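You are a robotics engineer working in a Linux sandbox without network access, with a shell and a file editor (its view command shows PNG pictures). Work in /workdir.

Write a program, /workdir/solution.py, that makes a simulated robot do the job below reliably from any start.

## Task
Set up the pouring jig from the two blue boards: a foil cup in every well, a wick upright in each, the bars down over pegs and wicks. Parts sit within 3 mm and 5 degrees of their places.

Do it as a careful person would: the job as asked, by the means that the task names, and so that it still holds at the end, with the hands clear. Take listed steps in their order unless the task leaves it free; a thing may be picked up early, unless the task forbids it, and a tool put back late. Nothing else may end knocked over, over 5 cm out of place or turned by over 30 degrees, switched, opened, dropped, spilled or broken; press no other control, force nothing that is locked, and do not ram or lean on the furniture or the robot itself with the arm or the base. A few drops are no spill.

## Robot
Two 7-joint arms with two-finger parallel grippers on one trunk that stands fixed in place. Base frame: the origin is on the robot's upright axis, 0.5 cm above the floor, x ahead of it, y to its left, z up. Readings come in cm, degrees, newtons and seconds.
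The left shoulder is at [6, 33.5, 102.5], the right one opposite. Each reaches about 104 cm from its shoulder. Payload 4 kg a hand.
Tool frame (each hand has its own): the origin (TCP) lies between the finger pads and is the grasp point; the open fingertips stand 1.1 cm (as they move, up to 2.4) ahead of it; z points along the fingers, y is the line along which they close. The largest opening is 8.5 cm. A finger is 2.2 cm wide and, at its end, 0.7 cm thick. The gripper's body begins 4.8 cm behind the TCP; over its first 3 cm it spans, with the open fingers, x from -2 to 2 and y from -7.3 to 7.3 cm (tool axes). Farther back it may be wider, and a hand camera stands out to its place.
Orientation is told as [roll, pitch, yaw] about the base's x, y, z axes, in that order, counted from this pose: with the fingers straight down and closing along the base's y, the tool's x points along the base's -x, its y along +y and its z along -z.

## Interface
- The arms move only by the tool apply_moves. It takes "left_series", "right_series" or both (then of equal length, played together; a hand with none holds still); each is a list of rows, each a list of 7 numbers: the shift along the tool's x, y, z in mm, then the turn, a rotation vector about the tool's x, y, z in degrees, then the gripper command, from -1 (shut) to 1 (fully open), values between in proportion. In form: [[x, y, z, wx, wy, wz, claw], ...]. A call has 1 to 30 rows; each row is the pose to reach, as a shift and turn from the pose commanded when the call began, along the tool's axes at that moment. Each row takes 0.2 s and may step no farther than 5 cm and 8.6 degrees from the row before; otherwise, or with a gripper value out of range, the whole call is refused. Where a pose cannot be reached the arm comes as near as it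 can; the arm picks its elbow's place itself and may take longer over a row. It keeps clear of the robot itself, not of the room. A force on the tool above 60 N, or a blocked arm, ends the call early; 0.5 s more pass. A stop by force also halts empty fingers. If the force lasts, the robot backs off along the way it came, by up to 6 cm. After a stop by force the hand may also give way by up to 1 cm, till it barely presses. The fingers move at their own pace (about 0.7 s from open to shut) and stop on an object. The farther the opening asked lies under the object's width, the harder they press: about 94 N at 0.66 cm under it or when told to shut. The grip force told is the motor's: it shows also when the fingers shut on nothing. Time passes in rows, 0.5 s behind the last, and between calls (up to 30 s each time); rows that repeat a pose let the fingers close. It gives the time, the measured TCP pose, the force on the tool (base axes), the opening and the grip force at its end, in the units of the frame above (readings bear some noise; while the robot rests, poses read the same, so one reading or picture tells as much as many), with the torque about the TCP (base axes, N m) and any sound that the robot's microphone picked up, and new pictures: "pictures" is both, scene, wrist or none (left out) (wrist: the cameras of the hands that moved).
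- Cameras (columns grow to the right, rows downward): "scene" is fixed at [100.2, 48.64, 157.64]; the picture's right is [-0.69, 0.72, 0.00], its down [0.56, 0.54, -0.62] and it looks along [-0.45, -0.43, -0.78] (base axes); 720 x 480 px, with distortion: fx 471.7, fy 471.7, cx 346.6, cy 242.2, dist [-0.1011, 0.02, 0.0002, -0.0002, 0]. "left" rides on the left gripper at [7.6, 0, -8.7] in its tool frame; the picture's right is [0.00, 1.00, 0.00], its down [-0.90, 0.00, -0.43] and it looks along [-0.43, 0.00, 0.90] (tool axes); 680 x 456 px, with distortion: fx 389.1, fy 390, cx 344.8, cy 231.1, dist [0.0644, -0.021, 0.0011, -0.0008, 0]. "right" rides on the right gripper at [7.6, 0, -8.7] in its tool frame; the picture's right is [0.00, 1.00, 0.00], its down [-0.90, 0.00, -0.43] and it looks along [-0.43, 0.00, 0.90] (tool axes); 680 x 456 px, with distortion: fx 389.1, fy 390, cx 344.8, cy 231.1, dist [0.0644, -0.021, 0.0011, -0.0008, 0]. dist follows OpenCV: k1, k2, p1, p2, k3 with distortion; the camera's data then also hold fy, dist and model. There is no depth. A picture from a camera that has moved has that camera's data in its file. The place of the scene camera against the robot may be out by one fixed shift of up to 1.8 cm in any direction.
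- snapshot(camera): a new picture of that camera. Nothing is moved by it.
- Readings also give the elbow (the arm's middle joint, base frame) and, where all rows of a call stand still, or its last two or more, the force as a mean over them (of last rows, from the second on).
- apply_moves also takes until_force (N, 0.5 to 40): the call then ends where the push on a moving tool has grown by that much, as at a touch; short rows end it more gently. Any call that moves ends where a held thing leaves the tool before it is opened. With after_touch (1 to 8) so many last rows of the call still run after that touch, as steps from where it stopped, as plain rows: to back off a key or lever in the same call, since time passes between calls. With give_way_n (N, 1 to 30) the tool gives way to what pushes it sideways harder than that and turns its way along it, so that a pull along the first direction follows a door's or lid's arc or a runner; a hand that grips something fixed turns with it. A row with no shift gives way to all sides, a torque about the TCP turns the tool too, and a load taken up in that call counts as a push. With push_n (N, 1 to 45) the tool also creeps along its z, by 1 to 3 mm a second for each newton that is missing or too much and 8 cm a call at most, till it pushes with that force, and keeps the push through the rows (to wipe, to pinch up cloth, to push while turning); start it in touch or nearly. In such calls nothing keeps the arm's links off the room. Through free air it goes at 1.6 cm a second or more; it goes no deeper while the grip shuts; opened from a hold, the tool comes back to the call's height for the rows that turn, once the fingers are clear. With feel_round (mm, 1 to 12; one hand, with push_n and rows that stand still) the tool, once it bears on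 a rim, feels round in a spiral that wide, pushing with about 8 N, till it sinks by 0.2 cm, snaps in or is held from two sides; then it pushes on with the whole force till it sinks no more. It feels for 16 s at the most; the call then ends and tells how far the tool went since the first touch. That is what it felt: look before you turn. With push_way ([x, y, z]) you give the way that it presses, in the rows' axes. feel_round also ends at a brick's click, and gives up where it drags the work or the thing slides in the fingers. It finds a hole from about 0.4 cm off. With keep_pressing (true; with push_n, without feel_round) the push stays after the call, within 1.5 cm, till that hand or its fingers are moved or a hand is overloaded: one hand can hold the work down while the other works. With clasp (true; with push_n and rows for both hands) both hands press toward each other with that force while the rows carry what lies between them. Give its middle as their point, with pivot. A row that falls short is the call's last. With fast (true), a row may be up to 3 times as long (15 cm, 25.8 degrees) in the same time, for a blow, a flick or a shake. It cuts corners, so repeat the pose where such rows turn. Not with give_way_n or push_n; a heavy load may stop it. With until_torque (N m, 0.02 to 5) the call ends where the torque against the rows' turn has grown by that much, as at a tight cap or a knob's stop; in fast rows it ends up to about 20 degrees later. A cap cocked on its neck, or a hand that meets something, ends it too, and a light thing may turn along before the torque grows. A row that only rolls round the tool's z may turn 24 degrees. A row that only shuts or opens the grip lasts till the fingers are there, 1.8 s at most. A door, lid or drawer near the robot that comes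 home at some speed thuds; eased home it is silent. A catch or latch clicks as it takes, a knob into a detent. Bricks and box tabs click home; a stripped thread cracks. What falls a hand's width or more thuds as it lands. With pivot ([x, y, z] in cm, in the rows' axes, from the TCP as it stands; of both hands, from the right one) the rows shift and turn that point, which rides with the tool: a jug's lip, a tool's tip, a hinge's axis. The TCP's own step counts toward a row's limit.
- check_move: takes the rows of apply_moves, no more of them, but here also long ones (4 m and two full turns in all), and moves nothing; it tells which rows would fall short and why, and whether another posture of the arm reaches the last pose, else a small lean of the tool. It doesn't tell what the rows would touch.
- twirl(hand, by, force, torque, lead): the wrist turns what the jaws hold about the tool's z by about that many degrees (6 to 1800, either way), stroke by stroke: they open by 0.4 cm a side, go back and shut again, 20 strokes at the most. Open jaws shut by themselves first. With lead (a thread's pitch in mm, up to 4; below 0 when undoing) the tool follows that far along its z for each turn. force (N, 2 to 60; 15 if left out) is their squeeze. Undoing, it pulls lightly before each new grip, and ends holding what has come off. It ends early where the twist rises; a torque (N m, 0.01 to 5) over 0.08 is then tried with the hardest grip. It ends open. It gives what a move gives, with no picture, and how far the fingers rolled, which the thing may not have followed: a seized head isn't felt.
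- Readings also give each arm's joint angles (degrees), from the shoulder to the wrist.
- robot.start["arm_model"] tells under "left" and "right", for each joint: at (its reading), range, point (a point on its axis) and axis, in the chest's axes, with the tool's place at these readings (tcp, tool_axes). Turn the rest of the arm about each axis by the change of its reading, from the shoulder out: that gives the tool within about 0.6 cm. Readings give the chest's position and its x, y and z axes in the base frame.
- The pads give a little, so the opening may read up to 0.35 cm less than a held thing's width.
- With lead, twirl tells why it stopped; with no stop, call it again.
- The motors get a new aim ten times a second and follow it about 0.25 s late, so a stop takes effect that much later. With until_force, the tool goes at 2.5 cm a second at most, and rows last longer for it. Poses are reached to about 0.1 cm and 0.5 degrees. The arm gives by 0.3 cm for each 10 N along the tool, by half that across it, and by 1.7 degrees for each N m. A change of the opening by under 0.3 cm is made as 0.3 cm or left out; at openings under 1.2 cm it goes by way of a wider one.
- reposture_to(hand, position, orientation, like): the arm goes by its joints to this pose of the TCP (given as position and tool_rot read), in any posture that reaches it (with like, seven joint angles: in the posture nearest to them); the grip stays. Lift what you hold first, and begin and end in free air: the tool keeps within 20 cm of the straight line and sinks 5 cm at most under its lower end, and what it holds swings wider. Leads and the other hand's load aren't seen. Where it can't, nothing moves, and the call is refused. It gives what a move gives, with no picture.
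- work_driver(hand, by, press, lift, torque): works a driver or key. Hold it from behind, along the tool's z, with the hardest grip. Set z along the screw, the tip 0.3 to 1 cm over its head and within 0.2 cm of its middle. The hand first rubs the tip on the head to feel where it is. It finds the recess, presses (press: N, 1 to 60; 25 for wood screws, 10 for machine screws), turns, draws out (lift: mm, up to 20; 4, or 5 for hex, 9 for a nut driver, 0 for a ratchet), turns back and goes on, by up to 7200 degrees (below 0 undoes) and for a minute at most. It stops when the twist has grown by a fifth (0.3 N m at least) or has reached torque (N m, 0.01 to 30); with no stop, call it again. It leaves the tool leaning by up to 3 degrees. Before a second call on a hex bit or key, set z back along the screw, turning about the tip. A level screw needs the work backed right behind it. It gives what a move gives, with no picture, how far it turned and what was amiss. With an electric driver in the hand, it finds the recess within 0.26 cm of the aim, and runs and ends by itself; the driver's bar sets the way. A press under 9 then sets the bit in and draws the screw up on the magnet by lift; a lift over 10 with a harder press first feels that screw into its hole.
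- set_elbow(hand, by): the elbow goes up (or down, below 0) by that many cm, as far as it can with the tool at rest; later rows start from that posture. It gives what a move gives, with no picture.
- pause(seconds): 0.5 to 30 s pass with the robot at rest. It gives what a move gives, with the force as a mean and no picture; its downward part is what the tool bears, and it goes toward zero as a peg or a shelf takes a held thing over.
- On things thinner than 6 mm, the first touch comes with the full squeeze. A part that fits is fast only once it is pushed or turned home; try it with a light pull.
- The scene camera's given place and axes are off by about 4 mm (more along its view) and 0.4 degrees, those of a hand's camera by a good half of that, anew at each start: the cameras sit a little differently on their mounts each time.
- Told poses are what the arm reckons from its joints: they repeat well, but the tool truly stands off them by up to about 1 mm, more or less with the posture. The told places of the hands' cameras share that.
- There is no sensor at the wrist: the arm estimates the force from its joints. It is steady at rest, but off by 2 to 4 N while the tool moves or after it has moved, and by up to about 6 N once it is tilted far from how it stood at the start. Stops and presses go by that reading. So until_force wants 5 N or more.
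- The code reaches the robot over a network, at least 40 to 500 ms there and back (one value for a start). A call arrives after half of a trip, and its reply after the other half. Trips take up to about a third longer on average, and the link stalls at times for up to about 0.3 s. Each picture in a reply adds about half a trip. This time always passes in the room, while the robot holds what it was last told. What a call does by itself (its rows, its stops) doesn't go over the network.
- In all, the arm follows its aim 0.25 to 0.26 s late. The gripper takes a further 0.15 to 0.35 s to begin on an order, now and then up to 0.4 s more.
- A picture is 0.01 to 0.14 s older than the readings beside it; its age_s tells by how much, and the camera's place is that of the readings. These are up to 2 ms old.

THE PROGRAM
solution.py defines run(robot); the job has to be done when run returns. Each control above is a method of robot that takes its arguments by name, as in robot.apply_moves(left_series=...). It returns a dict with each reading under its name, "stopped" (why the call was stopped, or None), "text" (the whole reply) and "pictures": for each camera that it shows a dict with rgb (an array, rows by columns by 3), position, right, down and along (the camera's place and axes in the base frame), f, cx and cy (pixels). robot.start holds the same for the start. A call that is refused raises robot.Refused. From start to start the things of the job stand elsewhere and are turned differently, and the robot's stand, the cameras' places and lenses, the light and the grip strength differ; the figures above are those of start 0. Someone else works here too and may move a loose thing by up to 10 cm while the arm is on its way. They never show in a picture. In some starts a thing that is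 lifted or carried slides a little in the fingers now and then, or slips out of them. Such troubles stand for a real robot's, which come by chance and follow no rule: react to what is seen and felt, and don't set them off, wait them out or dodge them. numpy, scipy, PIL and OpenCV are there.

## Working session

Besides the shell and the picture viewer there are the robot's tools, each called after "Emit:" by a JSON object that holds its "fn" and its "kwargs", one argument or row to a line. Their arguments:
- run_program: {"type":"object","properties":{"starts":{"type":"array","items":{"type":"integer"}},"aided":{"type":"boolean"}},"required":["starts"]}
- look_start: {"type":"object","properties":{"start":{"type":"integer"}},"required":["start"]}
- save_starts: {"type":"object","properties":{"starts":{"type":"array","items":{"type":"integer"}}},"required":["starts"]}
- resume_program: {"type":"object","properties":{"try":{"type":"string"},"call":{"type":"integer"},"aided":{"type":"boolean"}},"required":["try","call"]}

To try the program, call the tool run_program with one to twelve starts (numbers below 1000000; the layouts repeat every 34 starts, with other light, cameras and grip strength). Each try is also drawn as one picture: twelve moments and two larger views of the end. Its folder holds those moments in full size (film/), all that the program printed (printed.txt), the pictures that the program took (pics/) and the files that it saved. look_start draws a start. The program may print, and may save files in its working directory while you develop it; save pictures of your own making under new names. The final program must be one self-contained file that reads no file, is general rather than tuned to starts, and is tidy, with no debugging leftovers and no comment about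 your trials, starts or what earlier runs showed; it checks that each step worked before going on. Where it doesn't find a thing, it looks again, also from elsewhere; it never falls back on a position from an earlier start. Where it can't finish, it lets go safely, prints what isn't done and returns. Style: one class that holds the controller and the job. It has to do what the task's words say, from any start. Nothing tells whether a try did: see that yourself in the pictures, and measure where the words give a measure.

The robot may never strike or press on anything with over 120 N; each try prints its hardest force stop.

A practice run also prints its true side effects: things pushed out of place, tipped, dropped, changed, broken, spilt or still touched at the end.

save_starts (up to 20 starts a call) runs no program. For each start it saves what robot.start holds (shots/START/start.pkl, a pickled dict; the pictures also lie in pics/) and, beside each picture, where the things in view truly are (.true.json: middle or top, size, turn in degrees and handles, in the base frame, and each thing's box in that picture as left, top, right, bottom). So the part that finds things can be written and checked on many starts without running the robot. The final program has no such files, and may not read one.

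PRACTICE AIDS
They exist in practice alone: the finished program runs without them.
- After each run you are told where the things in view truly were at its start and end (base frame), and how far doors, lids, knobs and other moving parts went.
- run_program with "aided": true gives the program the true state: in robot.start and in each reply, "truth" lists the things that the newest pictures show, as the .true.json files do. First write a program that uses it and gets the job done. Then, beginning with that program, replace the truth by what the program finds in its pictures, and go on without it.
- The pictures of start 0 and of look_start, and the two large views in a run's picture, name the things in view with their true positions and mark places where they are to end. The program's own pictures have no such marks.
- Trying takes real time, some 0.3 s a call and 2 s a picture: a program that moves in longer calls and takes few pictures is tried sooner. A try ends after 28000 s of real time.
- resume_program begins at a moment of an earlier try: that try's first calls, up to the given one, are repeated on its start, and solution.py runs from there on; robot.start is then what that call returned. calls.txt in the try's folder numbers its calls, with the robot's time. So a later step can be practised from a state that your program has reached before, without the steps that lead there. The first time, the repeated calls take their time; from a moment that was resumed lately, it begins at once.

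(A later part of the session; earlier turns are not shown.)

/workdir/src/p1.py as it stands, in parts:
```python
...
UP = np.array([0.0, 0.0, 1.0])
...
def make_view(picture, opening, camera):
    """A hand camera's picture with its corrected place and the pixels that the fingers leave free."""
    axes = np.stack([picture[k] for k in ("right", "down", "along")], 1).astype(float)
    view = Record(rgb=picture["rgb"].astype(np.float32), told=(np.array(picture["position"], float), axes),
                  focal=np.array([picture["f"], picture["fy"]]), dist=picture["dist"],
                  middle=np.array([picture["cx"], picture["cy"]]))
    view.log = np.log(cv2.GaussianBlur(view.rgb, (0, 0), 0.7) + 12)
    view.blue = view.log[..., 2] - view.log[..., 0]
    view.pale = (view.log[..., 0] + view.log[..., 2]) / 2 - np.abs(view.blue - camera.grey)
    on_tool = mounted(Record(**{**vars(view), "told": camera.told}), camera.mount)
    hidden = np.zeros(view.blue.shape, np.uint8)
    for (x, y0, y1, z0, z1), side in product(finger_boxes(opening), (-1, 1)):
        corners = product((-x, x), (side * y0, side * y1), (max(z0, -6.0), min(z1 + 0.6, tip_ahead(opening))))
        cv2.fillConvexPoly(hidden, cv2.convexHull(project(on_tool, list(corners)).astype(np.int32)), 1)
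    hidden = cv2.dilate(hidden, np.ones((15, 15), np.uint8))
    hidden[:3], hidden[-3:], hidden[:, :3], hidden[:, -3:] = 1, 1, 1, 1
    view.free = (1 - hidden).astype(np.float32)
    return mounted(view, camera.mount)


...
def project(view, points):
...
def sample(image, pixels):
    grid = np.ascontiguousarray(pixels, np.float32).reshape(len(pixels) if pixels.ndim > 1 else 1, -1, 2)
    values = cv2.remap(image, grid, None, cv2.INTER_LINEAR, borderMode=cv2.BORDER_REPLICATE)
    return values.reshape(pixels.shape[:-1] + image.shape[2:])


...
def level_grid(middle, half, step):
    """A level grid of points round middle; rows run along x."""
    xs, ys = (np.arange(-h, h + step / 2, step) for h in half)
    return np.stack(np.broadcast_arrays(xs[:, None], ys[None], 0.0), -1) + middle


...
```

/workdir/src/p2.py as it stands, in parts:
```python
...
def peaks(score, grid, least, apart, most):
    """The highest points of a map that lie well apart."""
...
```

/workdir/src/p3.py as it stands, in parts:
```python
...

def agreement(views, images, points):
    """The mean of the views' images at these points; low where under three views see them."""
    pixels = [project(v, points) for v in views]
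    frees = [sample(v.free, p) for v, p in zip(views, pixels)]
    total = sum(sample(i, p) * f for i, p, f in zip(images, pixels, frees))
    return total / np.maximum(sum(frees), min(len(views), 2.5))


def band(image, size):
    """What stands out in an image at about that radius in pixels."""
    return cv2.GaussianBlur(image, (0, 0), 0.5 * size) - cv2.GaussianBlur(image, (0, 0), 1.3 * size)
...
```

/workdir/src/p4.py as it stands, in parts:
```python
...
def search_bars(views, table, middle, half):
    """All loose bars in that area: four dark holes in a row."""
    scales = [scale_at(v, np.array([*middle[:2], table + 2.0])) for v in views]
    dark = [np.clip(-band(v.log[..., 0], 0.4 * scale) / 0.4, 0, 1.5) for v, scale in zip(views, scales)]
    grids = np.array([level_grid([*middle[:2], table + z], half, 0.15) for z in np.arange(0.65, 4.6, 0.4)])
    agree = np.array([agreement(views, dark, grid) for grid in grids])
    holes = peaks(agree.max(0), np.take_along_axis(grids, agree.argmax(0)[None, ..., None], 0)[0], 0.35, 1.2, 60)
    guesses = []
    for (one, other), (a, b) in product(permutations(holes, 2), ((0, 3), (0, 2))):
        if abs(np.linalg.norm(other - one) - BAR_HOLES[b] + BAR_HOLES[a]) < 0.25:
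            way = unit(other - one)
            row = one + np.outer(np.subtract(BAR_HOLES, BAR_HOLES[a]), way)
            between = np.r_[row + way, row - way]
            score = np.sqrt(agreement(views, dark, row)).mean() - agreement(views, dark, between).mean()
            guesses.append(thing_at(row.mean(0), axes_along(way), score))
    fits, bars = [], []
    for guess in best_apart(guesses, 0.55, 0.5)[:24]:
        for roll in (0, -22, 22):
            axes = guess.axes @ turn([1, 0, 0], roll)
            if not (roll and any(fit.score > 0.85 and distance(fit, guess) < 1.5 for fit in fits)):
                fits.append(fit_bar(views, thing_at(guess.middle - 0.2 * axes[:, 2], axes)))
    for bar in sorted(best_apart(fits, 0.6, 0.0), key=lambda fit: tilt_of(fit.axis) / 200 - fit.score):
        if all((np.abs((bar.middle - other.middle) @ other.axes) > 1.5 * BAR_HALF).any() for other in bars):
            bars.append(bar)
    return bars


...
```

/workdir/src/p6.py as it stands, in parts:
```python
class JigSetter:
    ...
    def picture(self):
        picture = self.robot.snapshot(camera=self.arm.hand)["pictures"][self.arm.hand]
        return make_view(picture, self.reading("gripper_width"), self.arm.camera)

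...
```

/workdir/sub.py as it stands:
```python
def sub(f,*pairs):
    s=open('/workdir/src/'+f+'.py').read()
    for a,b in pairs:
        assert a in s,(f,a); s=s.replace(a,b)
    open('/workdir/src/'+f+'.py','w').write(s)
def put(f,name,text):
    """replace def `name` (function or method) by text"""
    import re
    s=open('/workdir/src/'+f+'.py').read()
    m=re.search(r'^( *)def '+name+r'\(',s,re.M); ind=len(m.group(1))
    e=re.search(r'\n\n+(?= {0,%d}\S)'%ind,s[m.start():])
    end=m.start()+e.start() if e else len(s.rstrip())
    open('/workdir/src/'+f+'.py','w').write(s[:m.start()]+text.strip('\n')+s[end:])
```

Emit:
{"fn": "run_program", "kwargs": {
  "starts": [285,286,287,288,289,290,291,292,293,294,295,296],
  "aided": false
}}

```text
start 285: the program ran to its end; ended at 1076 s after 622 calls; force stops 0; side effects: none; picture: runs/052_start285/film.png
truly, at the start (base frame, cm): pouring jig middle [70.6, 18.4, 78.1], turned -86.0 degrees; pleated foil cup middle [57.7, 55.1, 77.0], turned -62.0 degrees; pleated foil cup middle [57.3, 43.7, 77.0], turned 72.0 degrees; pleated foil cup middle [59.2, 35.3, 76.9], turned -13.0 degrees; pleated foil cup middle [64.9, 51.3, 77.0], turned -176.0 degrees; pleated foil cup middle [66.3, 45.6, 77.0], turned 1.0 degrees; pleated foil cup middle [68.3, 37.8, 77.0], turned -40.0 degrees; pleated foil cup middle [76.8, 52.3, 76.7], turned 84.0 degrees; pleated foil cup middle [75.1, 40.0, 77.0], turned -115.0 degrees; long straight wick middle [72.0, -10.6, 77.9], turned -81.0 degrees; long straight wick middle [61.0, 1.7, 77.1], turned 79.0 degrees; long straight wick middle [69.9, 2.4, 77.1], turned -135.0 degrees; long straight wick middle [60.9, -3.2, 77.1], turned -160.0 degrees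; long straight wick middle [77.6, -0.8, 77.9], turned -49.0 degrees; long straight wick middle [65.6, 3.1, 77.1], turned 177.0 degrees; long straight wick middle [79.9, -8.9, 77.9], turned 172.0 degrees
truly, at the end (base frame, cm): pouring jig middle [70.6, 18.4, 78.1], turned -86.0 degrees; pleated foil cup middle [73.8, 10.0, 77.6], turned -59.0 degrees; pleated foil cup middle [68.6, 9.6, 77.6], turned 105.0 degrees; pleated foil cup middle [67.8, 21.1, 77.6], turned 28.0 degrees; pleated foil cup middle [73.4, 15.8, 77.6], turned 179.0 degrees; pleated foil cup middle [73.0, 21.6, 77.6], turned -4.0 degrees; pleated foil cup middle [68.3, 15.4, 77.6], turned -75.0 degrees; pleated foil cup middle [72.6, 27.3, 77.6], turned 19.0 degrees; pleated foil cup middle [67.4, 27.0, 77.6], turned -141.0 degrees; long straight wick middle [67.8, 21.2, 78.7], turned 85.0 degrees; long straight wick middle [73.4, 15.7, 78.7], turned -173.0 degrees; long straight wick middle [68.5, 9.5, 78.7], turned 168.0 degrees; long straight wick middle [73.0, 21.6, 78.7], turned -38.0 degrees; long straight wick middle [68.1, 15.4, 78.7], turned -166.0 degrees; wooden wick bar middle [70.4, 21.3, 78.8], turned 4.0 degrees; wooden wick bar middle [70.8, 15.6, 78.8], turned 4.0 degrees

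start 286: the program ran to its end; ended at 1237 s after 720 calls; force stops 0; side effects: none; picture: runs/052_start286/film.png
truly, at the start (base frame, cm): pouring jig middle [61.9, 1.0, 79.3], turned -93.0 degrees; pleated foil cup middle [50.2, 34.7, 77.7], turned 73.0 degrees; pleated foil cup middle [68.7, 37.6, 78.0], turned -11.0 degrees; pleated foil cup middle [52.4, 17.4, 78.0], turned 176.0 degrees; pleated foil cup middle [60.0, 38.4, 77.9], turned -150.0 degrees; pleated foil cup middle [56.6, 28.5, 78.1], turned 92.0 degrees; pleated foil cup middle [60.8, 20.7, 78.1], turned 22.0 degrees; pleated foil cup middle [67.9, 30.6, 78.1], turned 45.0 degrees; pleated foil cup middle [70.9, 23.3, 78.0], turned -58.0 degrees; long straight wick middle [66.5, -20.5, 79.1], turned -36.0 degrees; long straight wick middle [63.0, -44.5, 76.9], turned -158.0 degrees; long straight wick middle [54.6, -14.0, 78.3], turned 12.0 degrees; long straight wick middle [48.0, -24.9, 76.9], turned 111.0 degrees; long straight wick middle [59.2, -13.3, 76.9], turned 168.0 degrees; long straight wick middle [63.7, -24.1, 79.1], turned -8.0 degrees; long straight wick middle [63.4, -15.8, 79.1], turned 178.0 degrees
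truly, at the end (base frame, cm): pouring jig middle [61.9, 1.0, 79.3], turned -93.0 degrees; pleated foil cup middle [64.7, 3.8, 78.7], turned -60.0 degrees; pleated foil cup middle [59.2, -1.8, 78.7], turned -64.0 degrees; pleated foil cup middle [59.8, 9.8, 78.7], turned -119.0 degrees; pleated foil cup middle [64.9, 9.6, 78.7], turned 139.0 degrees; pleated foil cup middle [64.1, -7.8, 78.7], turned 120.0 degrees; pleated foil cup middle [58.9, -7.5, 78.7], turned 61.0 degrees; pleated foil cup middle [64.4, -2.0, 78.7], turned 12.0 degrees; pleated foil cup middle [59.4, 4.0, 78.7], turned -66.0 degrees; long straight wick middle [59.7, 9.8, 79.9], turned 38.0 degrees; long straight wick middle [64.1, -7.7, 79.9], turned 88.0 degrees; long straight wick middle [64.7, 3.7, 79.9], turned -175.0 degrees; wooden wick bar middle [62.0, 3.9, 80.0], turned -3.0 degrees; wooden wick bar middle [61.7, -1.9, 80.0], turned -3.0 degrees; wooden wick bar middle [62.2, 9.7, 80.0], turned -3.0 degrees; wooden wick bar middle [61.5, -7.7, 80.0], turned -3.0 degrees

start 287: the program ran to its end; ended at 1401 s after 783 calls; force stops 0; side effects: none; picture: runs/052_start287/film.png
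truly, at the start (base frame, cm): pouring jig middle [57.0, 11.2, 79.0], turned 94.0 degrees; pleated foil cup middle [52.6, 47.9, 77.5], turned 88.0 degrees; pleated foil cup middle [51.0, 40.6, 77.8], turned -52.0 degrees; pleated foil cup middle [49.1, 29.4, 77.7], turned -94.0 degrees; pleated foil cup middle [59.6, 47.3, 77.6], turned -65.0 degrees; pleated foil cup middle [59.3, 36.5, 77.8], turned 1.0 degrees; pleated foil cup middle [59.1, 29.7, 77.8], turned 24.0 degrees; pleated foil cup middle [67.3, 44.0, 77.8], turned -51.0 degrees; pleated foil cup middle [67.6, 30.4, 77.8], turned -147.0 degrees; long straight wick middle [65.2, -10.2, 78.8], turned 84.0 degrees; long straight wick middle [51.4, -30.4, 78.0], turned 26.0 degrees; long straight wick middle [69.6, -16.0, 78.8], turned 84.0 degrees; long straight wick middle [51.0, -4.8, 78.0], turned -139.0 degrees; long straight wick middle [50.8, -13.8, 78.0], turned 109.0 degrees; long straight wick middle [51.0, -26.1, 78.0], turned 178.0 degrees; long straight wick middle [63.9, -3.8, 76.6], turned 19.0 degrees
truly, at the end (base frame, cm): pouring jig middle [57.0, 11.2, 79.0], turned 94.0 degrees; pleated foil cup middle [54.9, 2.3, 78.4], turned 51.0 degrees; pleated foil cup middle [54.6, 8.2, 78.4], turned 92.0 degrees; pleated foil cup middle [58.8, 20.0, 78.4], turned 98.0 degrees; pleated foil cup middle [54.2, 13.9, 78.4], turned 117.0 degrees; pleated foil cup middle [53.7, 19.6, 78.4], turned 167.0 degrees; pleated foil cup middle [60.2, 2.6, 78.4], turned -39.0 degrees; pleated foil cup middle [59.7, 8.5, 78.4], turned -38.0 degrees; pleated foil cup middle [59.4, 14.3, 78.4], turned 158.0 degrees; long straight wick middle [54.6, 8.1, 79.6], turned -129.0 degrees; long straight wick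 middle [60.2, 2.7, 79.6], turned 135.0 degrees; wooden wick bar middle [56.4, 19.9, 79.7], turned 4.0 degrees; wooden wick bar middle [56.8, 14.1, 79.7], turned 4.0 degrees; wooden wick bar middle [57.1, 8.3, 79.7], turned 4.0 degrees; wooden wick bar middle [57.6, 2.5, 79.7], turned 4.0 degrees; charger cable middle [71.6, 67.1, 76.5]
Looking again: the fingers found no cup.
Looking again: the cup is not in the fingers as it was taken.

start 288: the program ran to its end; ended at 1337 s after 790 calls; force stops 0; side effects: none; picture: runs/052_start288/film.png
truly, at the start (base frame, cm): pouring jig middle [59.5, 12.1, 77.9], turned -87.0 degrees; pleated foil cup middle [47.5, 46.4, 76.7], turned 55.0 degrees; pleated foil cup middle [45.2, 38.0, 76.4], turned -171.0 degrees; pleated foil cup middle [49.8, 27.7, 76.5], turned -100.0 degrees; pleated foil cup middle [59.3, 48.5, 76.6], turned -146.0 degrees; pleated foil cup middle [57.1, 37.2, 76.7], turned 89.0 degrees; pleated foil cup middle [67.1, 29.1, 75.9], turned 97.0 degrees; pleated foil cup middle [66.2, 44.2, 76.6], turned -56.0 degrees; pleated foil cup middle [66.7, 35.5, 76.3], turned 31.0 degrees; long straight wick middle [66.1, -10.6, 77.7], turned 163.0 degrees; long straight wick middle [71.4, -21.9, 75.5], turned 95.0 degrees; long straight wick middle [49.7, -11.0, 76.9], turned -163.0 degrees; long straight wick middle [52.8, -14.5, 77.7], turned -26.0 degrees; long straight wick middle [60.9, -4.9, 77.7], turned 13.0 degrees; long straight wick middle [53.0, -9.8, 77.7], turned -176.0 degrees; long straight wick middle [52.7, -3.9, 76.9], turned 146.0 degrees
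truly, at the end (base frame, cm): pouring jig middle [59.5, 12.1, 77.9], turned -87.0 degrees; pleated foil cup middle [62.7, 3.6, 77.3], turned 78.0 degrees; pleated foil cup middle [56.8, 14.8, 77.3], turned -75.0 degrees; pleated foil cup middle [61.6, 21.0, 77.3], turned -65.0 degrees; pleated foil cup middle [56.3, 20.6, 77.3], turned -7.0 degrees; pleated foil cup middle [57.5, 3.3, 77.3], turned 132.0 degrees; pleated foil cup middle [57.1, 9.0, 77.3], turned -19.0 degrees; pleated foil cup middle [62.0, 15.1, 77.3], turned -100.0 degrees; pleated foil cup middle [62.4, 9.4, 77.3], turned 11.0 degrees; long straight wick middle [61.9, 15.2, 78.5], turned 30.0 degrees; long straight wick middle [57.0, 9.0, 78.5], turned 142.0 degrees; wooden wick bar middle [59.0, 20.8, 78.6], turned 4.0 degrees; wooden wick bar middle [59.4, 15.0, 78.6], turned 3.0 degrees; wooden wick bar middle [60.0, 3.4, 78.6], turned 4.0 degrees; wooden wick bar middle [59.7, 9.2, 78.6], turned 4.0 degrees; charger cable middle [64.4, 67.7, 75.4]
Looking again: the cup is not in the fingers as it was taken.
Looking again: the cup is not in the fingers as it was taken.
Looking again: the wick is not in the fingers.

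start 289: the program ran to its end; ended at 1453 s after 829 calls; force stops 0; side effects: none; picture: runs/052_start289/film.png
truly, at the start (base frame, cm): pouring jig middle [72.1, 7.6, 78.2], turned -87.0 degrees; pleated foil cup middle [60.2, 41.3, 77.1], turned -88.0 degrees; pleated foil cup middle [60.4, 34.5, 77.1], turned -65.0 degrees; pleated foil cup middle [60.6, 27.7, 77.1], turned -42.0 degrees; pleated foil cup middle [65.7, 43.8, 77.1], turned -6.0 degrees; pleated foil cup middle [67.0, 34.7, 77.1], turned 4.0 degrees; pleated foil cup middle [67.2, 27.9, 77.1], turned 27.0 degrees; pleated foil cup middle [73.5, 38.3, 77.1], turned 50.0 degrees; pleated foil cup middle [74.6, 27.3, 77.1], turned -71.0 degrees; long straight wick middle [81.3, -15.8, 77.2], turned 117.0 degrees; long straight wick middle [79.7, -11.5, 78.0], turned 32.0 degrees; long straight wick middle [74.7, -18.7, 78.0], turned -25.0 degrees; long straight wick middle [66.8, -7.1, 75.9], turned -36.0 degrees; long straight wick middle [78.3, -36.0, 77.2], turned -54.0 degrees; long straight wick middle [61.6, -11.9, 77.2], turned 44.0 degrees; long straight wick middle [63.1, -35.1, 77.2], turned 164.0 degrees
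truly, at the end (base frame, cm): pouring jig middle [72.1, 7.6, 78.2], turned -87.0 degrees; pleated foil cup middle [69.9, -1.2, 77.7], turned -55.0 degrees; pleated foil cup middle [69.7, 4.6, 77.7], turned -132.0 degrees; pleated foil cup middle [74.9, 4.8, 77.7], turned -108.0 degrees; pleated foil cup middle [69.1, 16.2, 77.7], turned 48.0 degrees; pleated foil cup middle [74.3, 16.4, 77.7], turned 6.0 degrees; pleated foil cup middle [74.6, 10.6, 77.7], turned -10.0 degrees; pleated foil cup middle [75.1, -1.0, 77.7], turned 2.0 degrees; pleated foil cup middle [69.3, 10.3, 77.7], turned -90.0 degrees; long straight wick middle [69.9, -1.2, 78.8], turned -8.0 degrees; long straight wick middle [74.8, 4.8, 78.8], turned 97.0 degrees; wooden wick bar middle [71.7, 16.3, 78.9], turned 3.0 degrees; wooden wick bar middle [72.3, 4.7, 78.9], turned 3.0 degrees; wooden wick bar middle [72.0, 10.5, 78.9], turned 3.0 degrees; wooden wick bar middle [72.6, -1.1, 78.9], turned 3.0 degrees
Looking again: the cup is not in the fingers as it was taken.
Looking again: the cup is not in the fingers as it was taken.
Looking again: the wick is not in the fingers.
Looking again: the wick is not in the fingers.

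start 290: the program ran to its end; ended at 1389 s after 840 calls; force stops 0; side effects: none; picture: runs/052_start290/film.png
truly, at the start (base frame, cm): pouring jig middle [59.8, -1.3, 78.5], turned -93.0 degrees; pleated foil cup middle [53.6, 33.5, 77.4], turned -17.0 degrees; pleated foil cup middle [55.3, 23.7, 77.4], turned -67.0 degrees; pleated foil cup middle [54.3, 15.3, 77.4], turned 87.0 degrees; pleated foil cup middle [68.7, 35.1, 77.0], turned -8.0 degrees; pleated foil cup middle [61.9, 23.7, 77.4], turned 2.0 degrees; pleated foil cup middle [72.1, 13.2, 77.1], turned -174.0 degrees; pleated foil cup middle [59.5, 32.0, 77.4], turned -83.0 degrees; pleated foil cup middle [61.7, 16.1, 77.4], turned -89.0 degrees; long straight wick middle [72.1, -25.5, 77.5], turned -177.0 degrees; long straight wick middle [52.2, -30.4, 77.5], turned -147.0 degrees; long straight wick middle [65.6, -18.0, 77.5], turned -100.0 degrees; long straight wick middle [54.0, -19.7, 78.3], turned 100.0 degrees; long straight wick middle [60.8, -22.5, 78.3], turned -164.0 degrees; long straight wick middle [62.9, -28.2, 78.3], turned -117.0 degrees; long straight wick middle [71.4, -28.4, 77.5], turned -31.0 degrees
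truly, at the end (base frame, cm): pouring jig middle [59.8, -1.3, 78.5], turned -93.0 degrees; pleated foil cup middle [62.5, 1.5, 78.0], turned 11.0 degrees; pleated foil cup middle [56.6, -9.8, 78.0], turned -10.0 degrees; pleated foil cup middle [61.8, -10.1, 78.0], turned 124.0 degrees; pleated foil cup middle [62.9, 7.2, 78.0], turned -80.0 degrees; pleated foil cup middle [57.3, 1.8, 78.0], turned -51.0 degrees; pleated foil cup middle [57.6, 7.6, 78.0], turned 175.0 degrees; pleated foil cup middle [62.2, -4.3, 78.0], turned -66.0 degrees; pleated foil cup middle [57.0, -4.1, 78.0], turned -132.0 degrees; long straight wick middle [62.2, -4.4, 79.1], turned -150.0 degrees; long straight wick middle [56.6, -9.9, 79.1], turned -105.0 degrees; long straight wick middle [56.9, -4.1, 79.1], turned -89.0 degrees; long straight wick middle [57.6, 7.5, 79.1], turned 126.0 degrees; long straight wick middle [62.8, 7.2, 79.1], turned -137.0 degrees; long straight wick middle [62.4, 1.4, 79.1], turned -90.0 degrees; long straight wick middle [57.3, 1.8, 79.1], turned 15.0 degrees
Looking again: a cup has been moved.
Looking again: the bar is not in the fingers.

start 291: the program ran to its end; ended at 1440 s after 662 calls; force stops 0; side effects: none; picture: runs/052_start291/film.png
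truly, at the start (base frame, cm): pouring jig middle [68.3, -14.5, 78.8], turned 164.0 degrees; pleated foil cup middle [66.5, 20.5, 77.6], turned -97.0 degrees; pleated foil cup middle [60.7, 10.7, 77.2], turned -130.0 degrees; pleated foil cup middle [61.9, 3.1, 77.3], turned 74.0 degrees; pleated foil cup middle [73.1, 19.7, 77.6], turned -28.0 degrees; pleated foil cup middle [80.0, 10.2, 77.6], turned 13.0 degrees; pleated foil cup middle [71.4, 6.2, 77.6], turned 18.0 degrees; pleated foil cup middle [78.2, 2.2, 77.6], turned -45.0 degrees; pleated foil cup middle [79.3, 17.0, 77.6], turned 152.0 degrees; long straight wick middle [64.0, -39.1, 78.6], turned -139.0 degrees; long straight wick middle [55.5, -47.6, 77.8], turned -164.0 degrees; long straight wick middle [68.3, -30.0, 78.6], turned 71.0 degrees; long straight wick middle [67.1, -38.9, 78.6], turned -76.0 degrees; long straight wick middle [78.1, -36.0, 76.4], turned -98.0 degrees; long straight wick middle [61.8, -31.7, 78.6], turned -49.0 degrees; long straight wick middle [72.1, -31.5, 78.6], turned -49.0 degrees
truly, at the end (base frame, cm): pouring jig middle [68.3, -14.5, 78.8], turned 164.0 degrees; pleated foil cup middle [70.3, -17.8, 78.2], turned 158.0 degrees; pleated foil cup middle [64.7, -16.2, 78.2], turned -67.0 degrees; pleated foil cup middle [59.2, -14.6, 78.2], turned 68.0 degrees; pleated foil cup middle [66.1, -11.3, 78.2], turned -103.0 degrees; pleated foil cup middle [71.8, -12.8, 78.2], turned -64.0 degrees; pleated foil cup middle [60.7, -9.6, 78.2], turned -46.0 degrees; pleated foil cup middle [77.3, -14.3, 78.2], turned -1.0 degrees; pleated foil cup middle [75.9, -19.5, 78.2], turned 45.0 degrees; long straight wick middle [77.3, -14.4, 79.4], turned -126.0 degrees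; long straight wick middle [66.1, -11.2, 79.4], turned -143.0 degrees; long straight wick middle [71.8, -12.8, 79.4], turned 84.0 degrees; long straight wick middle [75.8, -19.4, 79.4], turned -65.0 degrees; long straight wick middle [59.2, -14.5, 79.4], turned 49.0 degrees; long straight wick middle [70.3, -17.8, 79.4], turned -52.0 degrees; long straight wick middle [64.7, -16.1, 79.4], turned -21.0 degrees

start 292: the program did not end by itself; ended at 667 s after 397 calls; force stops 0; side effects: none; picture: runs/052_start292/film.png
truly, at the start (base frame, cm): pouring jig middle [65.9, 9.6, 79.6], turned -93.0 degrees; pleated foil cup middle [74.3, 45.7, 78.4], turned -179.0 degrees; pleated foil cup middle [58.3, 36.2, 78.4], turned -68.0 degrees; pleated foil cup middle [58.2, 29.4, 78.4], turned -45.0 degrees; pleated foil cup middle [63.7, 43.0, 78.4], turned -88.0 degrees; pleated foil cup middle [57.5, 44.6, 78.4], turned 139.0 degrees; pleated foil cup middle [68.7, 27.5, 78.4], turned -97.0 degrees; pleated foil cup middle [71.6, 39.3, 78.4], turned 47.0 degrees; pleated foil cup middle [75.1, 27.7, 78.2], turned 180.0 degrees; long straight wick middle [62.1, -16.6, 79.4], turned -58.0 degrees; long straight wick middle [69.6, -12.8, 79.4], turned 8.0 degrees; long straight wick middle [71.1, -34.7, 78.6], turned -77.0 degrees; long straight wick middle [61.6, -11.7, 79.4], turned -90.0 degrees; long straight wick middle [73.2, -7.1, 78.6], turned -138.0 degrees; long straight wick middle [52.4, -32.9, 78.6], turned -83.0 degrees; long straight wick middle [52.8, -25.1, 78.6], turned 7.0 degrees
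truly, at the end (base frame, cm): pouring jig middle [57.2, 9.8, 79.6], turned -90.0 degrees; pleated foil cup middle [54.5, 18.6, 79.0], turned -29.0 degrees; pleated foil cup middle [59.8, 1.1, 79.0], turned -148.0 degrees; pleated foil cup middle [59.7, 18.6, 79.0], turned -134.0 degrees; pleated foil cup middle [54.6, 7.0, 79.0], turned -88.0 degrees; pleated foil cup middle [54.7, 1.1, 79.0], turned 68.0 degrees; pleated foil cup middle [59.8, 12.8, 79.0], turned -126.0 degrees; pleated foil cup middle [59.8, 7.0, 79.0], turned 38.0 degrees; pleated foil cup middle [54.6, 12.7, 79.0], turned 30.0 degrees; long straight wick middle [62.1, -16.6, 79.4], turned -58.0 degrees; long straight wick middle [69.6, -12.8, 79.4], turned 8.0 degrees; long straight wick middle [71.1, -34.7, 78.6], turned -77.0 degrees; long straight wick middle [61.6, -11.7, 79.4], turned -90.0 degrees; long straight wick middle [73.2, -7.1, 78.6], turned -138.0 degrees; long straight wick middle [52.4, -32.9, 78.6], turned -83.0 degrees; long straight wick middle [52.8, -25.1, 78.6], turned 7.0 degrees
Looking again: the pictures of the jig do not agree.
Looking again: the cup is not in the fingers as it was taken.

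start 293: the program ran to its end; ended at 1341 s after 718 calls; force stops 0; side effects: none; picture: runs/052_start293/film.png
truly, at the start (base frame, cm): pouring jig middle [64.1, 5.9, 78.2], turned 89.0 degrees; pleated foil cup middle [63.2, 42.0, 77.1], turned 147.0 degrees; pleated foil cup middle [57.2, 32.2, 76.9], turned -77.0 degrees; pleated foil cup middle [61.3, 26.2, 77.1], turned -39.0 degrees; pleated foil cup middle [69.2, 44.8, 76.8], turned 176.0 degrees; pleated foil cup middle [66.7, 35.4, 77.1], turned -29.0 degrees; pleated foil cup middle [73.5, 24.5, 77.1], turned -96.0 degrees; pleated foil cup middle [73.6, 37.5, 77.1], turned 53.0 degrees; pleated foil cup middle [74.2, 30.8, 77.1], turned 76.0 degrees; long straight wick middle [73.8, -13.2, 78.0], turned -135.0 degrees; long straight wick middle [74.9, -18.1, 78.0], turned 95.0 degrees; long straight wick middle [83.5, -15.6, 75.9], turned -89.0 degrees; long straight wick middle [67.2, -13.8, 78.0], turned -1.0 degrees; long straight wick middle [77.3, -10.0, 78.0], turned -99.0 degrees; long straight wick middle [77.9, -18.1, 78.0], turned 169.0 degrees; long straight wick middle [65.1, -18.2, 78.0], turned 171.0 degrees
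truly, at the end (base frame, cm): pouring jig middle [64.1, 5.9, 78.2], turned 89.0 degrees; pleated foil cup middle [61.5, 9.0, 77.7], turned 155.0 degrees; pleated foil cup middle [61.6, 14.7, 77.7], turned 24.0 degrees; pleated foil cup middle [66.8, 8.7, 77.7], turned -96.0 degrees; pleated foil cup middle [61.4, 3.1, 77.7], turned 114.0 degrees; pleated foil cup middle [61.3, -2.7, 77.7], turned -56.0 degrees; pleated foil cup middle [66.9, 14.6, 77.7], turned -106.0 degrees; pleated foil cup middle [66.5, -2.8, 77.7], turned 21.0 degrees; pleated foil cup middle [66.6, 3.0, 77.7], turned 44.0 degrees; long straight wick middle [66.5, -2.8, 78.8], turned 3.0 degrees; wooden wick bar middle [64.3, 14.6, 78.9], turned -1.0 degrees; wooden wick bar middle [64.0, 3.0, 78.9], turned -1.0 degrees; wooden wick bar middle [64.2, 8.8, 78.9], turned -1.0 degrees; wooden wick bar middle [63.9, -2.8, 78.9], turned -1.0 degrees; phone charger middle [71.8, 56.0, 76.6], turned 120.0 degrees
truly, parts that move: hot plate knob turns from 0 (shut) to 240 (open) degrees: 0 at the start, 0 to 0 on the way, 0 at the end
Looking again: the wick is not in the fingers.

start 294: the program ran to its end; ended at 1326 s after 778 calls; force stops 0; side effects: none; picture: runs/052_start294/film.png
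truly, at the start (base frame, cm): pouring jig middle [61.2, 11.5, 79.2], turned -92.0 degrees; pleated foil cup middle [51.2, 47.5, 78.0], turned 72.0 degrees; pleated foil cup middle [51.0, 38.5, 78.0], turned -68.0 degrees; pleated foil cup middle [50.8, 31.7, 78.0], turned -45.0 degrees; pleated foil cup middle [65.1, 49.0, 77.8], turned -38.0 degrees; pleated foil cup middle [57.6, 38.3, 78.0], turned 1.0 degrees; pleated foil cup middle [57.4, 31.5, 78.0], turned 24.0 degrees; pleated foil cup middle [64.3, 41.6, 78.0], turned 47.0 degrees; pleated foil cup middle [64.1, 34.8, 78.0], turned 70.0 degrees; long straight wick middle [48.9, -20.7, 78.2], turned 38.0 degrees; long straight wick middle [61.2, -11.0, 79.0], turned 180.0 degrees; long straight wick middle [48.9, -10.9, 78.2], turned 65.0 degrees; long straight wick middle [68.6, -13.3, 78.2], turned 87.0 degrees; long straight wick middle [48.4, -28.6, 78.2], turned 72.0 degrees; long straight wick middle [54.2, -7.5, 79.0], turned -2.0 degrees; long straight wick middle [66.7, -9.7, 79.0], turned 102.0 degrees
truly, at the end (base frame, cm): pouring jig middle [61.2, 11.5, 79.2], turned -92.0 degrees; pleated foil cup middle [58.3, 2.9, 78.6], turned 99.0 degrees; pleated foil cup middle [64.1, 14.2, 78.6], turned -179.0 degrees; pleated foil cup middle [58.7, 14.5, 78.6], turned 2.0 degrees; pleated foil cup middle [58.5, 8.7, 78.6], turned -99.0 degrees; pleated foil cup middle [64.1, 20.1, 78.6], turned -1.0 degrees; pleated foil cup middle [63.8, 8.5, 78.6], turned -48.0 degrees; pleated foil cup middle [63.6, 2.7, 78.6], turned -25.0 degrees; pleated foil cup middle [58.9, 20.2, 78.6], turned 14.0 degrees; long straight wick middle [58.7, 14.5, 79.8], turned 31.0 degrees; long straight wick middle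 [64.0, 14.2, 79.8], turned 19.0 degrees; long straight wick middle [59.0, 20.2, 79.8], turned 109.0 degrees; wooden wick bar middle [61.6, 20.2, 79.9], turned -2.0 degrees; wooden wick bar middle [61.2, 8.6, 79.9], turned -2.0 degrees; wooden wick bar middle [61.4, 14.4, 79.9], turned -2.0 degrees; wooden wick bar middle [60.9, 2.8, 79.9], turned -2.0 degrees
Looking again: the cup is not in the fingers as it was taken.
Looking again: the cup is not in the fingers as it was taken.
Looking again: a wick does not seem to sit right.

start 295: the program ran to its end; ended at 1029 s after 634 calls; force stops 0; side effects: none; picture: runs/052_start295/film.png
truly, at the start (base frame, cm): pouring jig middle [66.3, -5.7, 79.4], turned -93.0 degrees; pleated foil cup middle [62.3, 29.7, 78.2], turned 115.0 degrees; pleated foil cup middle [58.5, 21.8, 78.2], turned -80.0 degrees; pleated foil cup middle [56.7, 13.7, 78.2], turned -101.0 degrees; pleated foil cup middle [73.0, 29.6, 78.0], turned -81.0 degrees; pleated foil cup middle [65.0, 20.3, 78.2], turned -11.0 degrees; pleated foil cup middle [63.4, 13.7, 78.2], turned 12.0 degrees; pleated foil cup middle [72.2, 22.1, 78.2], turned 35.0 degrees; pleated foil cup middle [71.7, 12.2, 78.2], turned -162.0 degrees; long straight wick middle [61.4, -21.3, 78.4], turned -21.0 degrees; long straight wick middle [70.6, -21.1, 78.4], turned -9.0 degrees; long straight wick middle [65.2, -25.1, 79.2], turned 17.0 degrees; long straight wick middle [68.0, -31.7, 79.2], turned -60.0 degrees; long straight wick middle [54.0, -35.1, 78.4], turned 158.0 degrees; long straight wick middle [54.3, -20.8, 78.4], turned -99.0 degrees; long straight wick middle [73.3, -30.5, 78.4], turned 166.0 degrees
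truly, at the end (base frame, cm): pouring jig middle [66.3, -5.7, 79.4], turned -93.0 degrees; pleated foil cup middle [69.2, 2.8, 78.8], turned 122.0 degrees; pleated foil cup middle [63.3, -14.3, 78.8], turned -122.0 degrees; pleated foil cup middle [69.0, -3.0, 78.8], turned -154.0 degrees; pleated foil cup middle [64.1, 3.1, 78.8], turned -126.0 degrees; pleated foil cup middle [63.5, -8.5, 78.8], turned -43.0 degrees; pleated foil cup middle [68.8, -8.8, 78.8], turned -20.0 degrees; pleated foil cup middle [68.4, -14.6, 78.8], turned -8.0 degrees; pleated foil cup middle [63.9, -2.7, 78.8], turned 174.0 degrees; long straight wick middle [63.5, -8.5, 80.0], turned -4.0 degrees; long straight wick middle [68.4, -14.5, 80.0], turned -12.0 degrees; long straight wick middle [68.7, -8.8, 80.0], turned 31.0 degrees; long straight wick middle [63.2, -14.3, 80.0], turned -102.0 degrees; long straight wick middle [69.0, -2.9, 80.0], turned -174.0 degrees; long straight wick middle [63.8, -2.7, 80.0], turned 141.0 degrees; wooden wick bar middle [66.6, 3.0, 80.1], turned -3.0 degrees

start 296: the program ran to its end; ended at 1452 s after 702 calls; force stops 0; side effects: none; picture: runs/052_start296/film.png
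truly, at the start (base frame, cm): pouring jig middle [71.0, 12.5, 77.8], turned -91.0 degrees; pleated foil cup middle [60.5, 48.3, 76.7], turned 152.0 degrees; pleated foil cup middle [60.9, 40.0, 76.7], turned -61.0 degrees; pleated foil cup middle [62.9, 32.4, 76.7], turned -41.0 degrees; pleated foil cup middle [68.9, 46.3, 76.7], turned -18.0 degrees; pleated foil cup middle [69.2, 39.5, 76.7], turned 5.0 degrees; pleated foil cup middle [69.5, 32.7, 76.7], turned 28.0 degrees; pleated foil cup middle [77.5, 49.8, 76.7], turned 67.0 degrees; pleated foil cup middle [77.3, 30.6, 76.7], turned -77.0 degrees; long straight wick middle [73.6, -13.5, 77.6], turned 72.0 degrees; long straight wick middle [68.2, -7.7, 77.6], turned 76.0 degrees; long straight wick middle [59.4, -15.5, 76.8], turned -28.0 degrees; long straight wick middle [59.3, -6.0, 76.8], turned 35.0 degrees; long straight wick middle [74.1, -7.1, 77.6], turned 56.0 degrees; long straight wick middle [76.1, -31.1, 76.8], turned 97.0 degrees; long straight wick middle [72.9, -3.1, 76.8], turned 52.0 degrees
truly, at the end (base frame, cm): pouring jig middle [71.0, 12.5, 77.8], turned -91.0 degrees; pleated foil cup middle [68.4, 9.8, 77.3], turned 71.0 degrees; pleated foil cup middle [68.6, 21.4, 77.3], turned -141.0 degrees; pleated foil cup middle [73.8, 21.2, 77.3], turned -102.0 degrees; pleated foil cup middle [73.6, 9.6, 77.3], turned -49.0 degrees; pleated foil cup middle [68.2, 3.9, 77.3], turned -17.0 degrees; pleated foil cup middle [73.4, 3.8, 77.3], turned 17.0 degrees; pleated foil cup middle [73.7, 15.4, 77.3], turned 46.0 degrees; pleated foil cup middle [68.5, 15.5, 77.3], turned -96.0 degrees; long straight wick middle [73.8, 21.2, 78.4], turned 134.0 degrees; long straight wick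 middle [68.4, 15.5, 78.4], turned 55.0 degrees; long straight wick middle [73.6, 9.6, 78.4], turned 67.0 degrees; long straight wick middle [68.3, 9.7, 78.4], turned 50.0 degrees; wooden wick bar middle [70.9, 9.7, 78.5], turned -1.0 degrees; wooden wick bar middle [71.1, 15.4, 78.5], turned -1.0 degrees; wooden wick bar middle [71.2, 21.2, 78.5], turned -1.0 degrees
truly, parts that move: hot plate knob turns from 0 (shut) to 240 (open) degrees: 0 at the start, 0 to 0 on the way, 0 at the end
Looking again: the cup is not in the fingers as it was taken.
Looking again: the wick is not in the fingers.
```

```bash
cd /workdir; cat runs/052_start292/printed.txt; tail -12 runs/052_start292/calls.txt; ls -la --time-style=full-iso runs/052_start292 | head -20; ls -l --time-style=full-iso runs/052_start292/pics | sort -k9 -n | tail -8; for d in runs/052_*; do echo $d $(stat -c %y $d/calls.txt | cut -c12-19) $(stat -c %y $d/pics/001_left.png | cut -c12-19); done; free -m; ps aux --sort=-rss | head -5 | cut -c1-200
```

```text
Looking again: the pictures of the jig do not agree.
Looking again: the cup is not in the fingers as it was taken.
386 656.0 s apply_moves
387 656.1 s snapshot
388 658.0 s apply_moves
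389 658.1 s snapshot
390 660.2 s apply_moves
391 660.4 s snapshot
392 662.3 s apply_moves
393 662.4 s snapshot
394 664.3 s apply_moves
395 664.4 s snapshot
396 666.3 s apply_moves
397 666.4 s snapshot
total 1844
drwxr-xr-x   4 agent agent    4096 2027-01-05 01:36:04.650560528 +0000 .
drwxr-xr-x 173 agent agent    4096 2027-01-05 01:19:23.222512653 +0000 ..
-rw-r--r--   1 agent agent    8791 1970-01-01 00:00:00.000000000 +0000 calls.txt
drwxr-xr-x   2 agent agent    4096 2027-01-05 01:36:01.738560389 +0000 film
-rw-r--r--   1 agent agent 1753403 1970-01-01 00:00:00.000000000 +0000 film.png
drwxr-xr-x   2 agent agent   12288 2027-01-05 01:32:55.590441263 +0000 pics
-rw-r--r--   1 agent agent     115 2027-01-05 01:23:46.082525220 +0000 printed.txt
-rw-r--r--   1 agent agent   89819 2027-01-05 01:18:26.366509935 +0000 solution.py
-rw-r--r-- 1 agent agent    277 1970-01-01 00:00:00.000000000 +0000 439_right.json
-rw-r--r-- 1 agent agent 439552 1970-01-01 00:00:00.000000000 +0000 439_right.png
-rw-r--r-- 1 agent agent    279 1970-01-01 00:00:00.000000000 +0000 441_right.json
-rw-r--r-- 1 agent agent 382394 1970-01-01 00:00:00.000000000 +0000 441_right.png
-rw-r--r-- 1 agent agent    278 1970-01-01 00:00:00.000000000 +0000 443_right.json
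-rw-r--r-- 1 agent agent 362367 1970-01-01 00:00:00.000000000 +0000 443_right.png
-rw-r--r-- 1 agent agent    276 1970-01-01 00:00:00.000000000 +0000 445_right.json
-rw-r--r-- 1 agent agent 352036 1970-01-01 00:00:00.000000000 +0000 445_right.png
runs/052_start285 00:00:00 00:00:00
runs/052_start286 00:00:00 00:00:00
runs/052_start287 00:00:00 00:00:00
runs/052_start288 00:00:00 00:00:00
runs/052_start289 00:00:00 00:00:00
runs/052_start290 00:00:00 00:00:00
runs/052_start291 00:00:00 00:00:00
runs/052_start292 00:00:00 00:00:00
runs/052_start293 00:00:00 00:00:00
runs/052_start294 00:00:00 00:00:00
runs/052_start295 00:00:00 00:00:00
runs/052_start296 00:00:00 00:00:00
               total        used        free      shared  buff/cache   available
Mem:            3984         378        3595          13         269        3605
Swap:              0           0           0
USER       PID %CPU %MEM    VSZ   RSS TTY      STAT START   TIME COMMAND
root         1  0.5  0.3  66224 14480 ?        S<Ll Jan04   6:27 /process_api --firecracker-init --addr 0.0.0.0:2024 --max-ws-buffer-size 32768 --block-local-connections --log-vsock-port 5002 --contro
agent     8230  0.0  0.1   7112  4208 ?        R    02:00   0:00 ps aux --sort=-rss
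agent     8146  0.0  0.0   6220  3428 ?        S    02:00   0:00 bash /dev/fd/3
```

View /workdir/runs/052_start292/film.png

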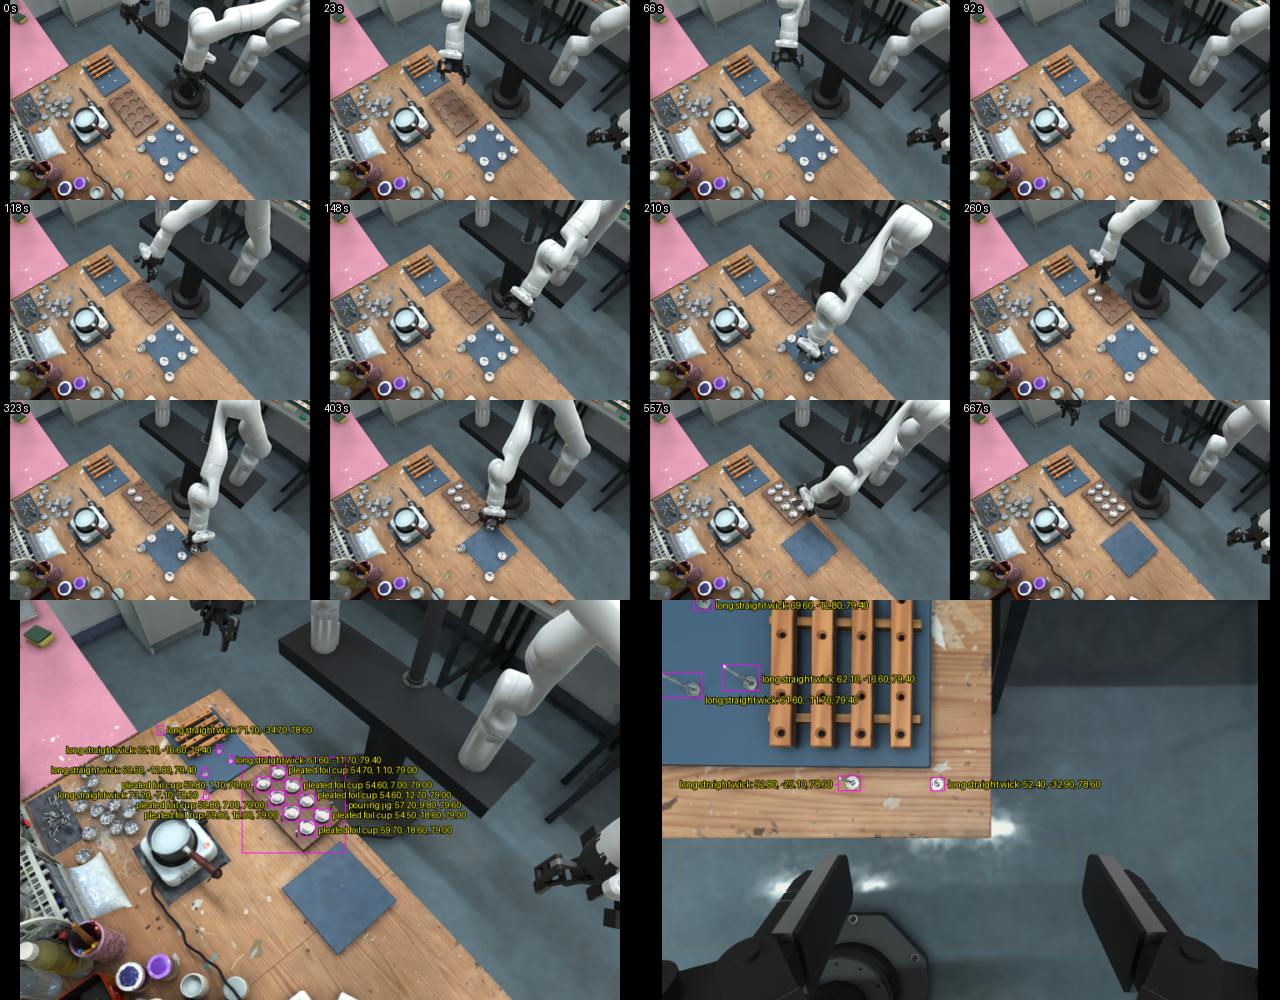

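```bash
cd /workdir && grep -n "\.rgb\|\"rgb\"\|\.free\b" src/p[1-6].py | grep -v "sample(v\(iew\)\?\.free" ; python3 - <<'E'
from sub import *
sub('p1',('''    view = Record(rgb=picture["rgb"].astype(np.float32), told''','''    view = Record(rgb=np.ascontiguousarray(picture["rgb"], np.uint8), told'''),
('cv2.GaussianBlur(view.rgb, (0, 0), 0.7)','cv2.GaussianBlur(np.float32(view.rgb), (0, 0), 0.7)'),
('    view.free = (1 - hidden).astype(np.float32)\n','    view.free = 1 - hidden\n'),
('    return values.reshape(pixels.shape[:-1] + image.shape[2:])','    return np.asarray(values, np.float32).reshape(pixels.shape[:-1] + image.shape[2:])'))
put('p3','agreement','''
def agreement(views, images, points):
    """The mean of the views' images at these points; low where under three views see them."""
    total, seen = 0.0, 0.0
    for view, image in zip(views, images):
        pixels = project(view, points)
        free = sample(view.free, pixels)
        total, seen = total + free * sample(image, pixels), seen + free
    return total / np.maximum(seen, min(len(views), 2.5))
''')
E
python3 t70.py
```

```text
src/p1.py:134:    view = Record(rgb=picture["rgb"].astype(np.float32), told=(np.array(picture["position"], float), axes),
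src/p1.py:137:    view.log = np.log(cv2.GaussianBlur(view.rgb, (0, 0), 0.7) + 12)
src/p1.py:147:    view.free = (1 - hidden).astype(np.float32)
src/p1.py:210:    colours = cv2.GaussianBlur(sample(view.rgb, cuts), (9, 1), 1.6)
src/p1.py:323:    pads = Record(**{**vars(views[0]), "told": camera.told, "free": np.ones_like(views[0].free),
src/p1.py:324:                     "rgb": np.mean([v.rgb for v in views], 0)})
src/p1.py:343:    red, _, blue = np.log(sample(pads.rgb, project(mounted(pads, camera.mount), face)).mean(0) + 12)
base rss 84
with log 103
11 views kept 78 peak 80 MB 0.2 s rss 188 max 188
292 wicks kept 0 peak 81 MB 28.9 s rss 191 max 283
292 bars kept 0 peak 93 MB 16.2 s rss 208 max 289
108 4
20 views kept 141 peak 144 MB 0.3 s rss 260 max 289
standing kept 0 peak 121 MB 7.5 s rss 258 max 389
lying kept 0 peak 69 MB 27.5 s rss 335 max 389
toppled kept 0 peak 94 MB 1.6 s rss 281 max 389
bars kept 0 peak 140 MB 30.0 s rss 259 max 404
cups kept 0 peak 22 MB 19.5 s rss 276 max 404
fallen kept 0 peak 46 MB 26.8 s rss 307 max 404
jig kept 0 peak 33 MB 1.4 s rss 295 max 404
same [False, False, True, False, False, True]
```

```bash
cd /workdir && python3 - <<'E'
from sub import *
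sub('p4',('''    grids = np.array([level_grid([*middle[:2], table + z], half, 0.15) for z in np.arange(0.65, 4.6, 0.4)])
    agree = np.array([agreement(views, dark, grid) for grid in grids])
    holes = peaks(agree.max(0), np.take_along_axis(grids, agree.argmax(0)[None, ..., None], 0)[0], 0.35, 1.2, 60)
''','''    grid, heights = level_grid([*middle[:2], table], half, 0.15), np.outer(np.arange(0.65, 4.6, 0.4), UP)
    agree = np.array([agreement(views, dark, grid + height) for height in heights])
    holes = peaks(agree.max(0), grid + heights[agree.argmax(0)], 0.35, 1.2, 60)
'''))
E
sed -i "s/^if os.path.exists('t70.pkl'): print.*/if os.path.exists('t70.pkl'): [print(a,'\\\\n',b,'\\\\n') for a,b in zip(out,pickle.load(open('t70.pkl','rb'))) if a!=b]/" t70.py; python3 t70.py
```

```text
base rss 84
with log 103
11 views kept 78 peak 80 MB 0.2 s rss 188 max 188
292 wicks kept 0 peak 81 MB 30.4 s rss 191 max 278
292 bars kept 0 peak 49 MB 16.1 s rss 208 max 278
108 4
20 views kept 141 peak 144 MB 0.4 s rss 260 max 278
standing kept 0 peak 121 MB 7.5 s rss 259 max 389
lying kept 0 peak 69 MB 27.5 s rss 259 max 389
toppled kept 0 peak 94 MB 1.5 s rss 282 max 389
bars kept 0 peak 76 MB 29.2 s rss 259 max 389
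cups kept 0 peak 22 MB 24.0 s rss 277 max 389
fallen kept 0 peak 46 MB 30.4 s rss 307 max 389
jig kept 0 peak 33 MB 1.6 s rss 294 max 389
[([75.53, 13.11, 80.03], 0.77), ([70.16, 24.64, 80.03], 0.76), ([75.46, 18.84, 80.03], 0.71), ([75.35, 24.76, 80.03], 0.71), ([70.18, 18.81, 80.03], 0.7), ([70.4, 12.95, 80.03], 0.69)] 
 [([75.53, 13.11, 80.03], 0.77), ([70.16, 24.64, 80.03], 0.76), ([75.35, 24.76, 80.03], 0.71), ([70.18, 18.81, 80.03], 0.7), ([75.46, 18.84, 80.03], 0.7), ([70.4, 12.95, 80.03], 0.69)] 

[([71.39, -4.69, 77.93], 0.91), ([75.84, 32.28, 77.38], 0.74), ([65.23, -29.3, 76.95], 0.69)] 
 [([71.39, -4.69, 77.93], 0.91), ([75.82, 32.32, 77.35], 0.73), ([65.23, -29.3, 76.95], 0.69)] 

[([71.97, -13.99, 78.75], 0.92), ([72.09, -20.79, 78.75], 0.92), ([72.03, -17.39, 78.75], 0.91), ([72.16, -24.19, 78.74], 0.89)] 
 [([71.97, -13.99, 78.75], 0.93), ([72.09, -20.79, 78.75], 0.92), ([72.03, -17.39, 78.75], 0.91), ([72.16, -24.19, 78.74], 0.89)] 

[([75.45, 18.83, 78.89], 0.99), ([75.41, 24.7, 78.9], 0.99), ([70.5, 7.29, 78.9], 0.98), ([75.59, 13.18, 78.9], 0.98), ([70.24, 24.63, 78.89], 0.98), ([70.27, 18.82, 78.89], 0.98), ([75.75, 7.36, 78.89], 0.98), ([70.4, 13.06, 78.89], 0.95), ([97.09, -29.06, 77.36], 0.92), ([100.29, -8.52, 77.34], 0.83), ([101.39, -3.93, 77.28], 0.76), ([102.63, -13.03, 77.35], 0.74)] 
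 [([75.45, 18.83, 78.89], 0.99), ([75.41, 24.7, 78.9], 0.99), ([70.5, 7.29, 78.9], 0.98), ([75.59, 13.18, 78.89], 0.98), ([70.24, 24.63, 78.89], 0.98), ([70.27, 18.82, 78.89], 0.98), ([75.75, 7.36, 78.89], 0.98), ([70.4, 13.06, 78.89], 0.95), ([97.09, -29.06, 77.36], 0.92), ([100.3, -8.52, 77.33], 0.83), ([101.4, -3.93, 77.27], 0.76), ([102.63, -13.03, 77.35], 0.74)] 
```

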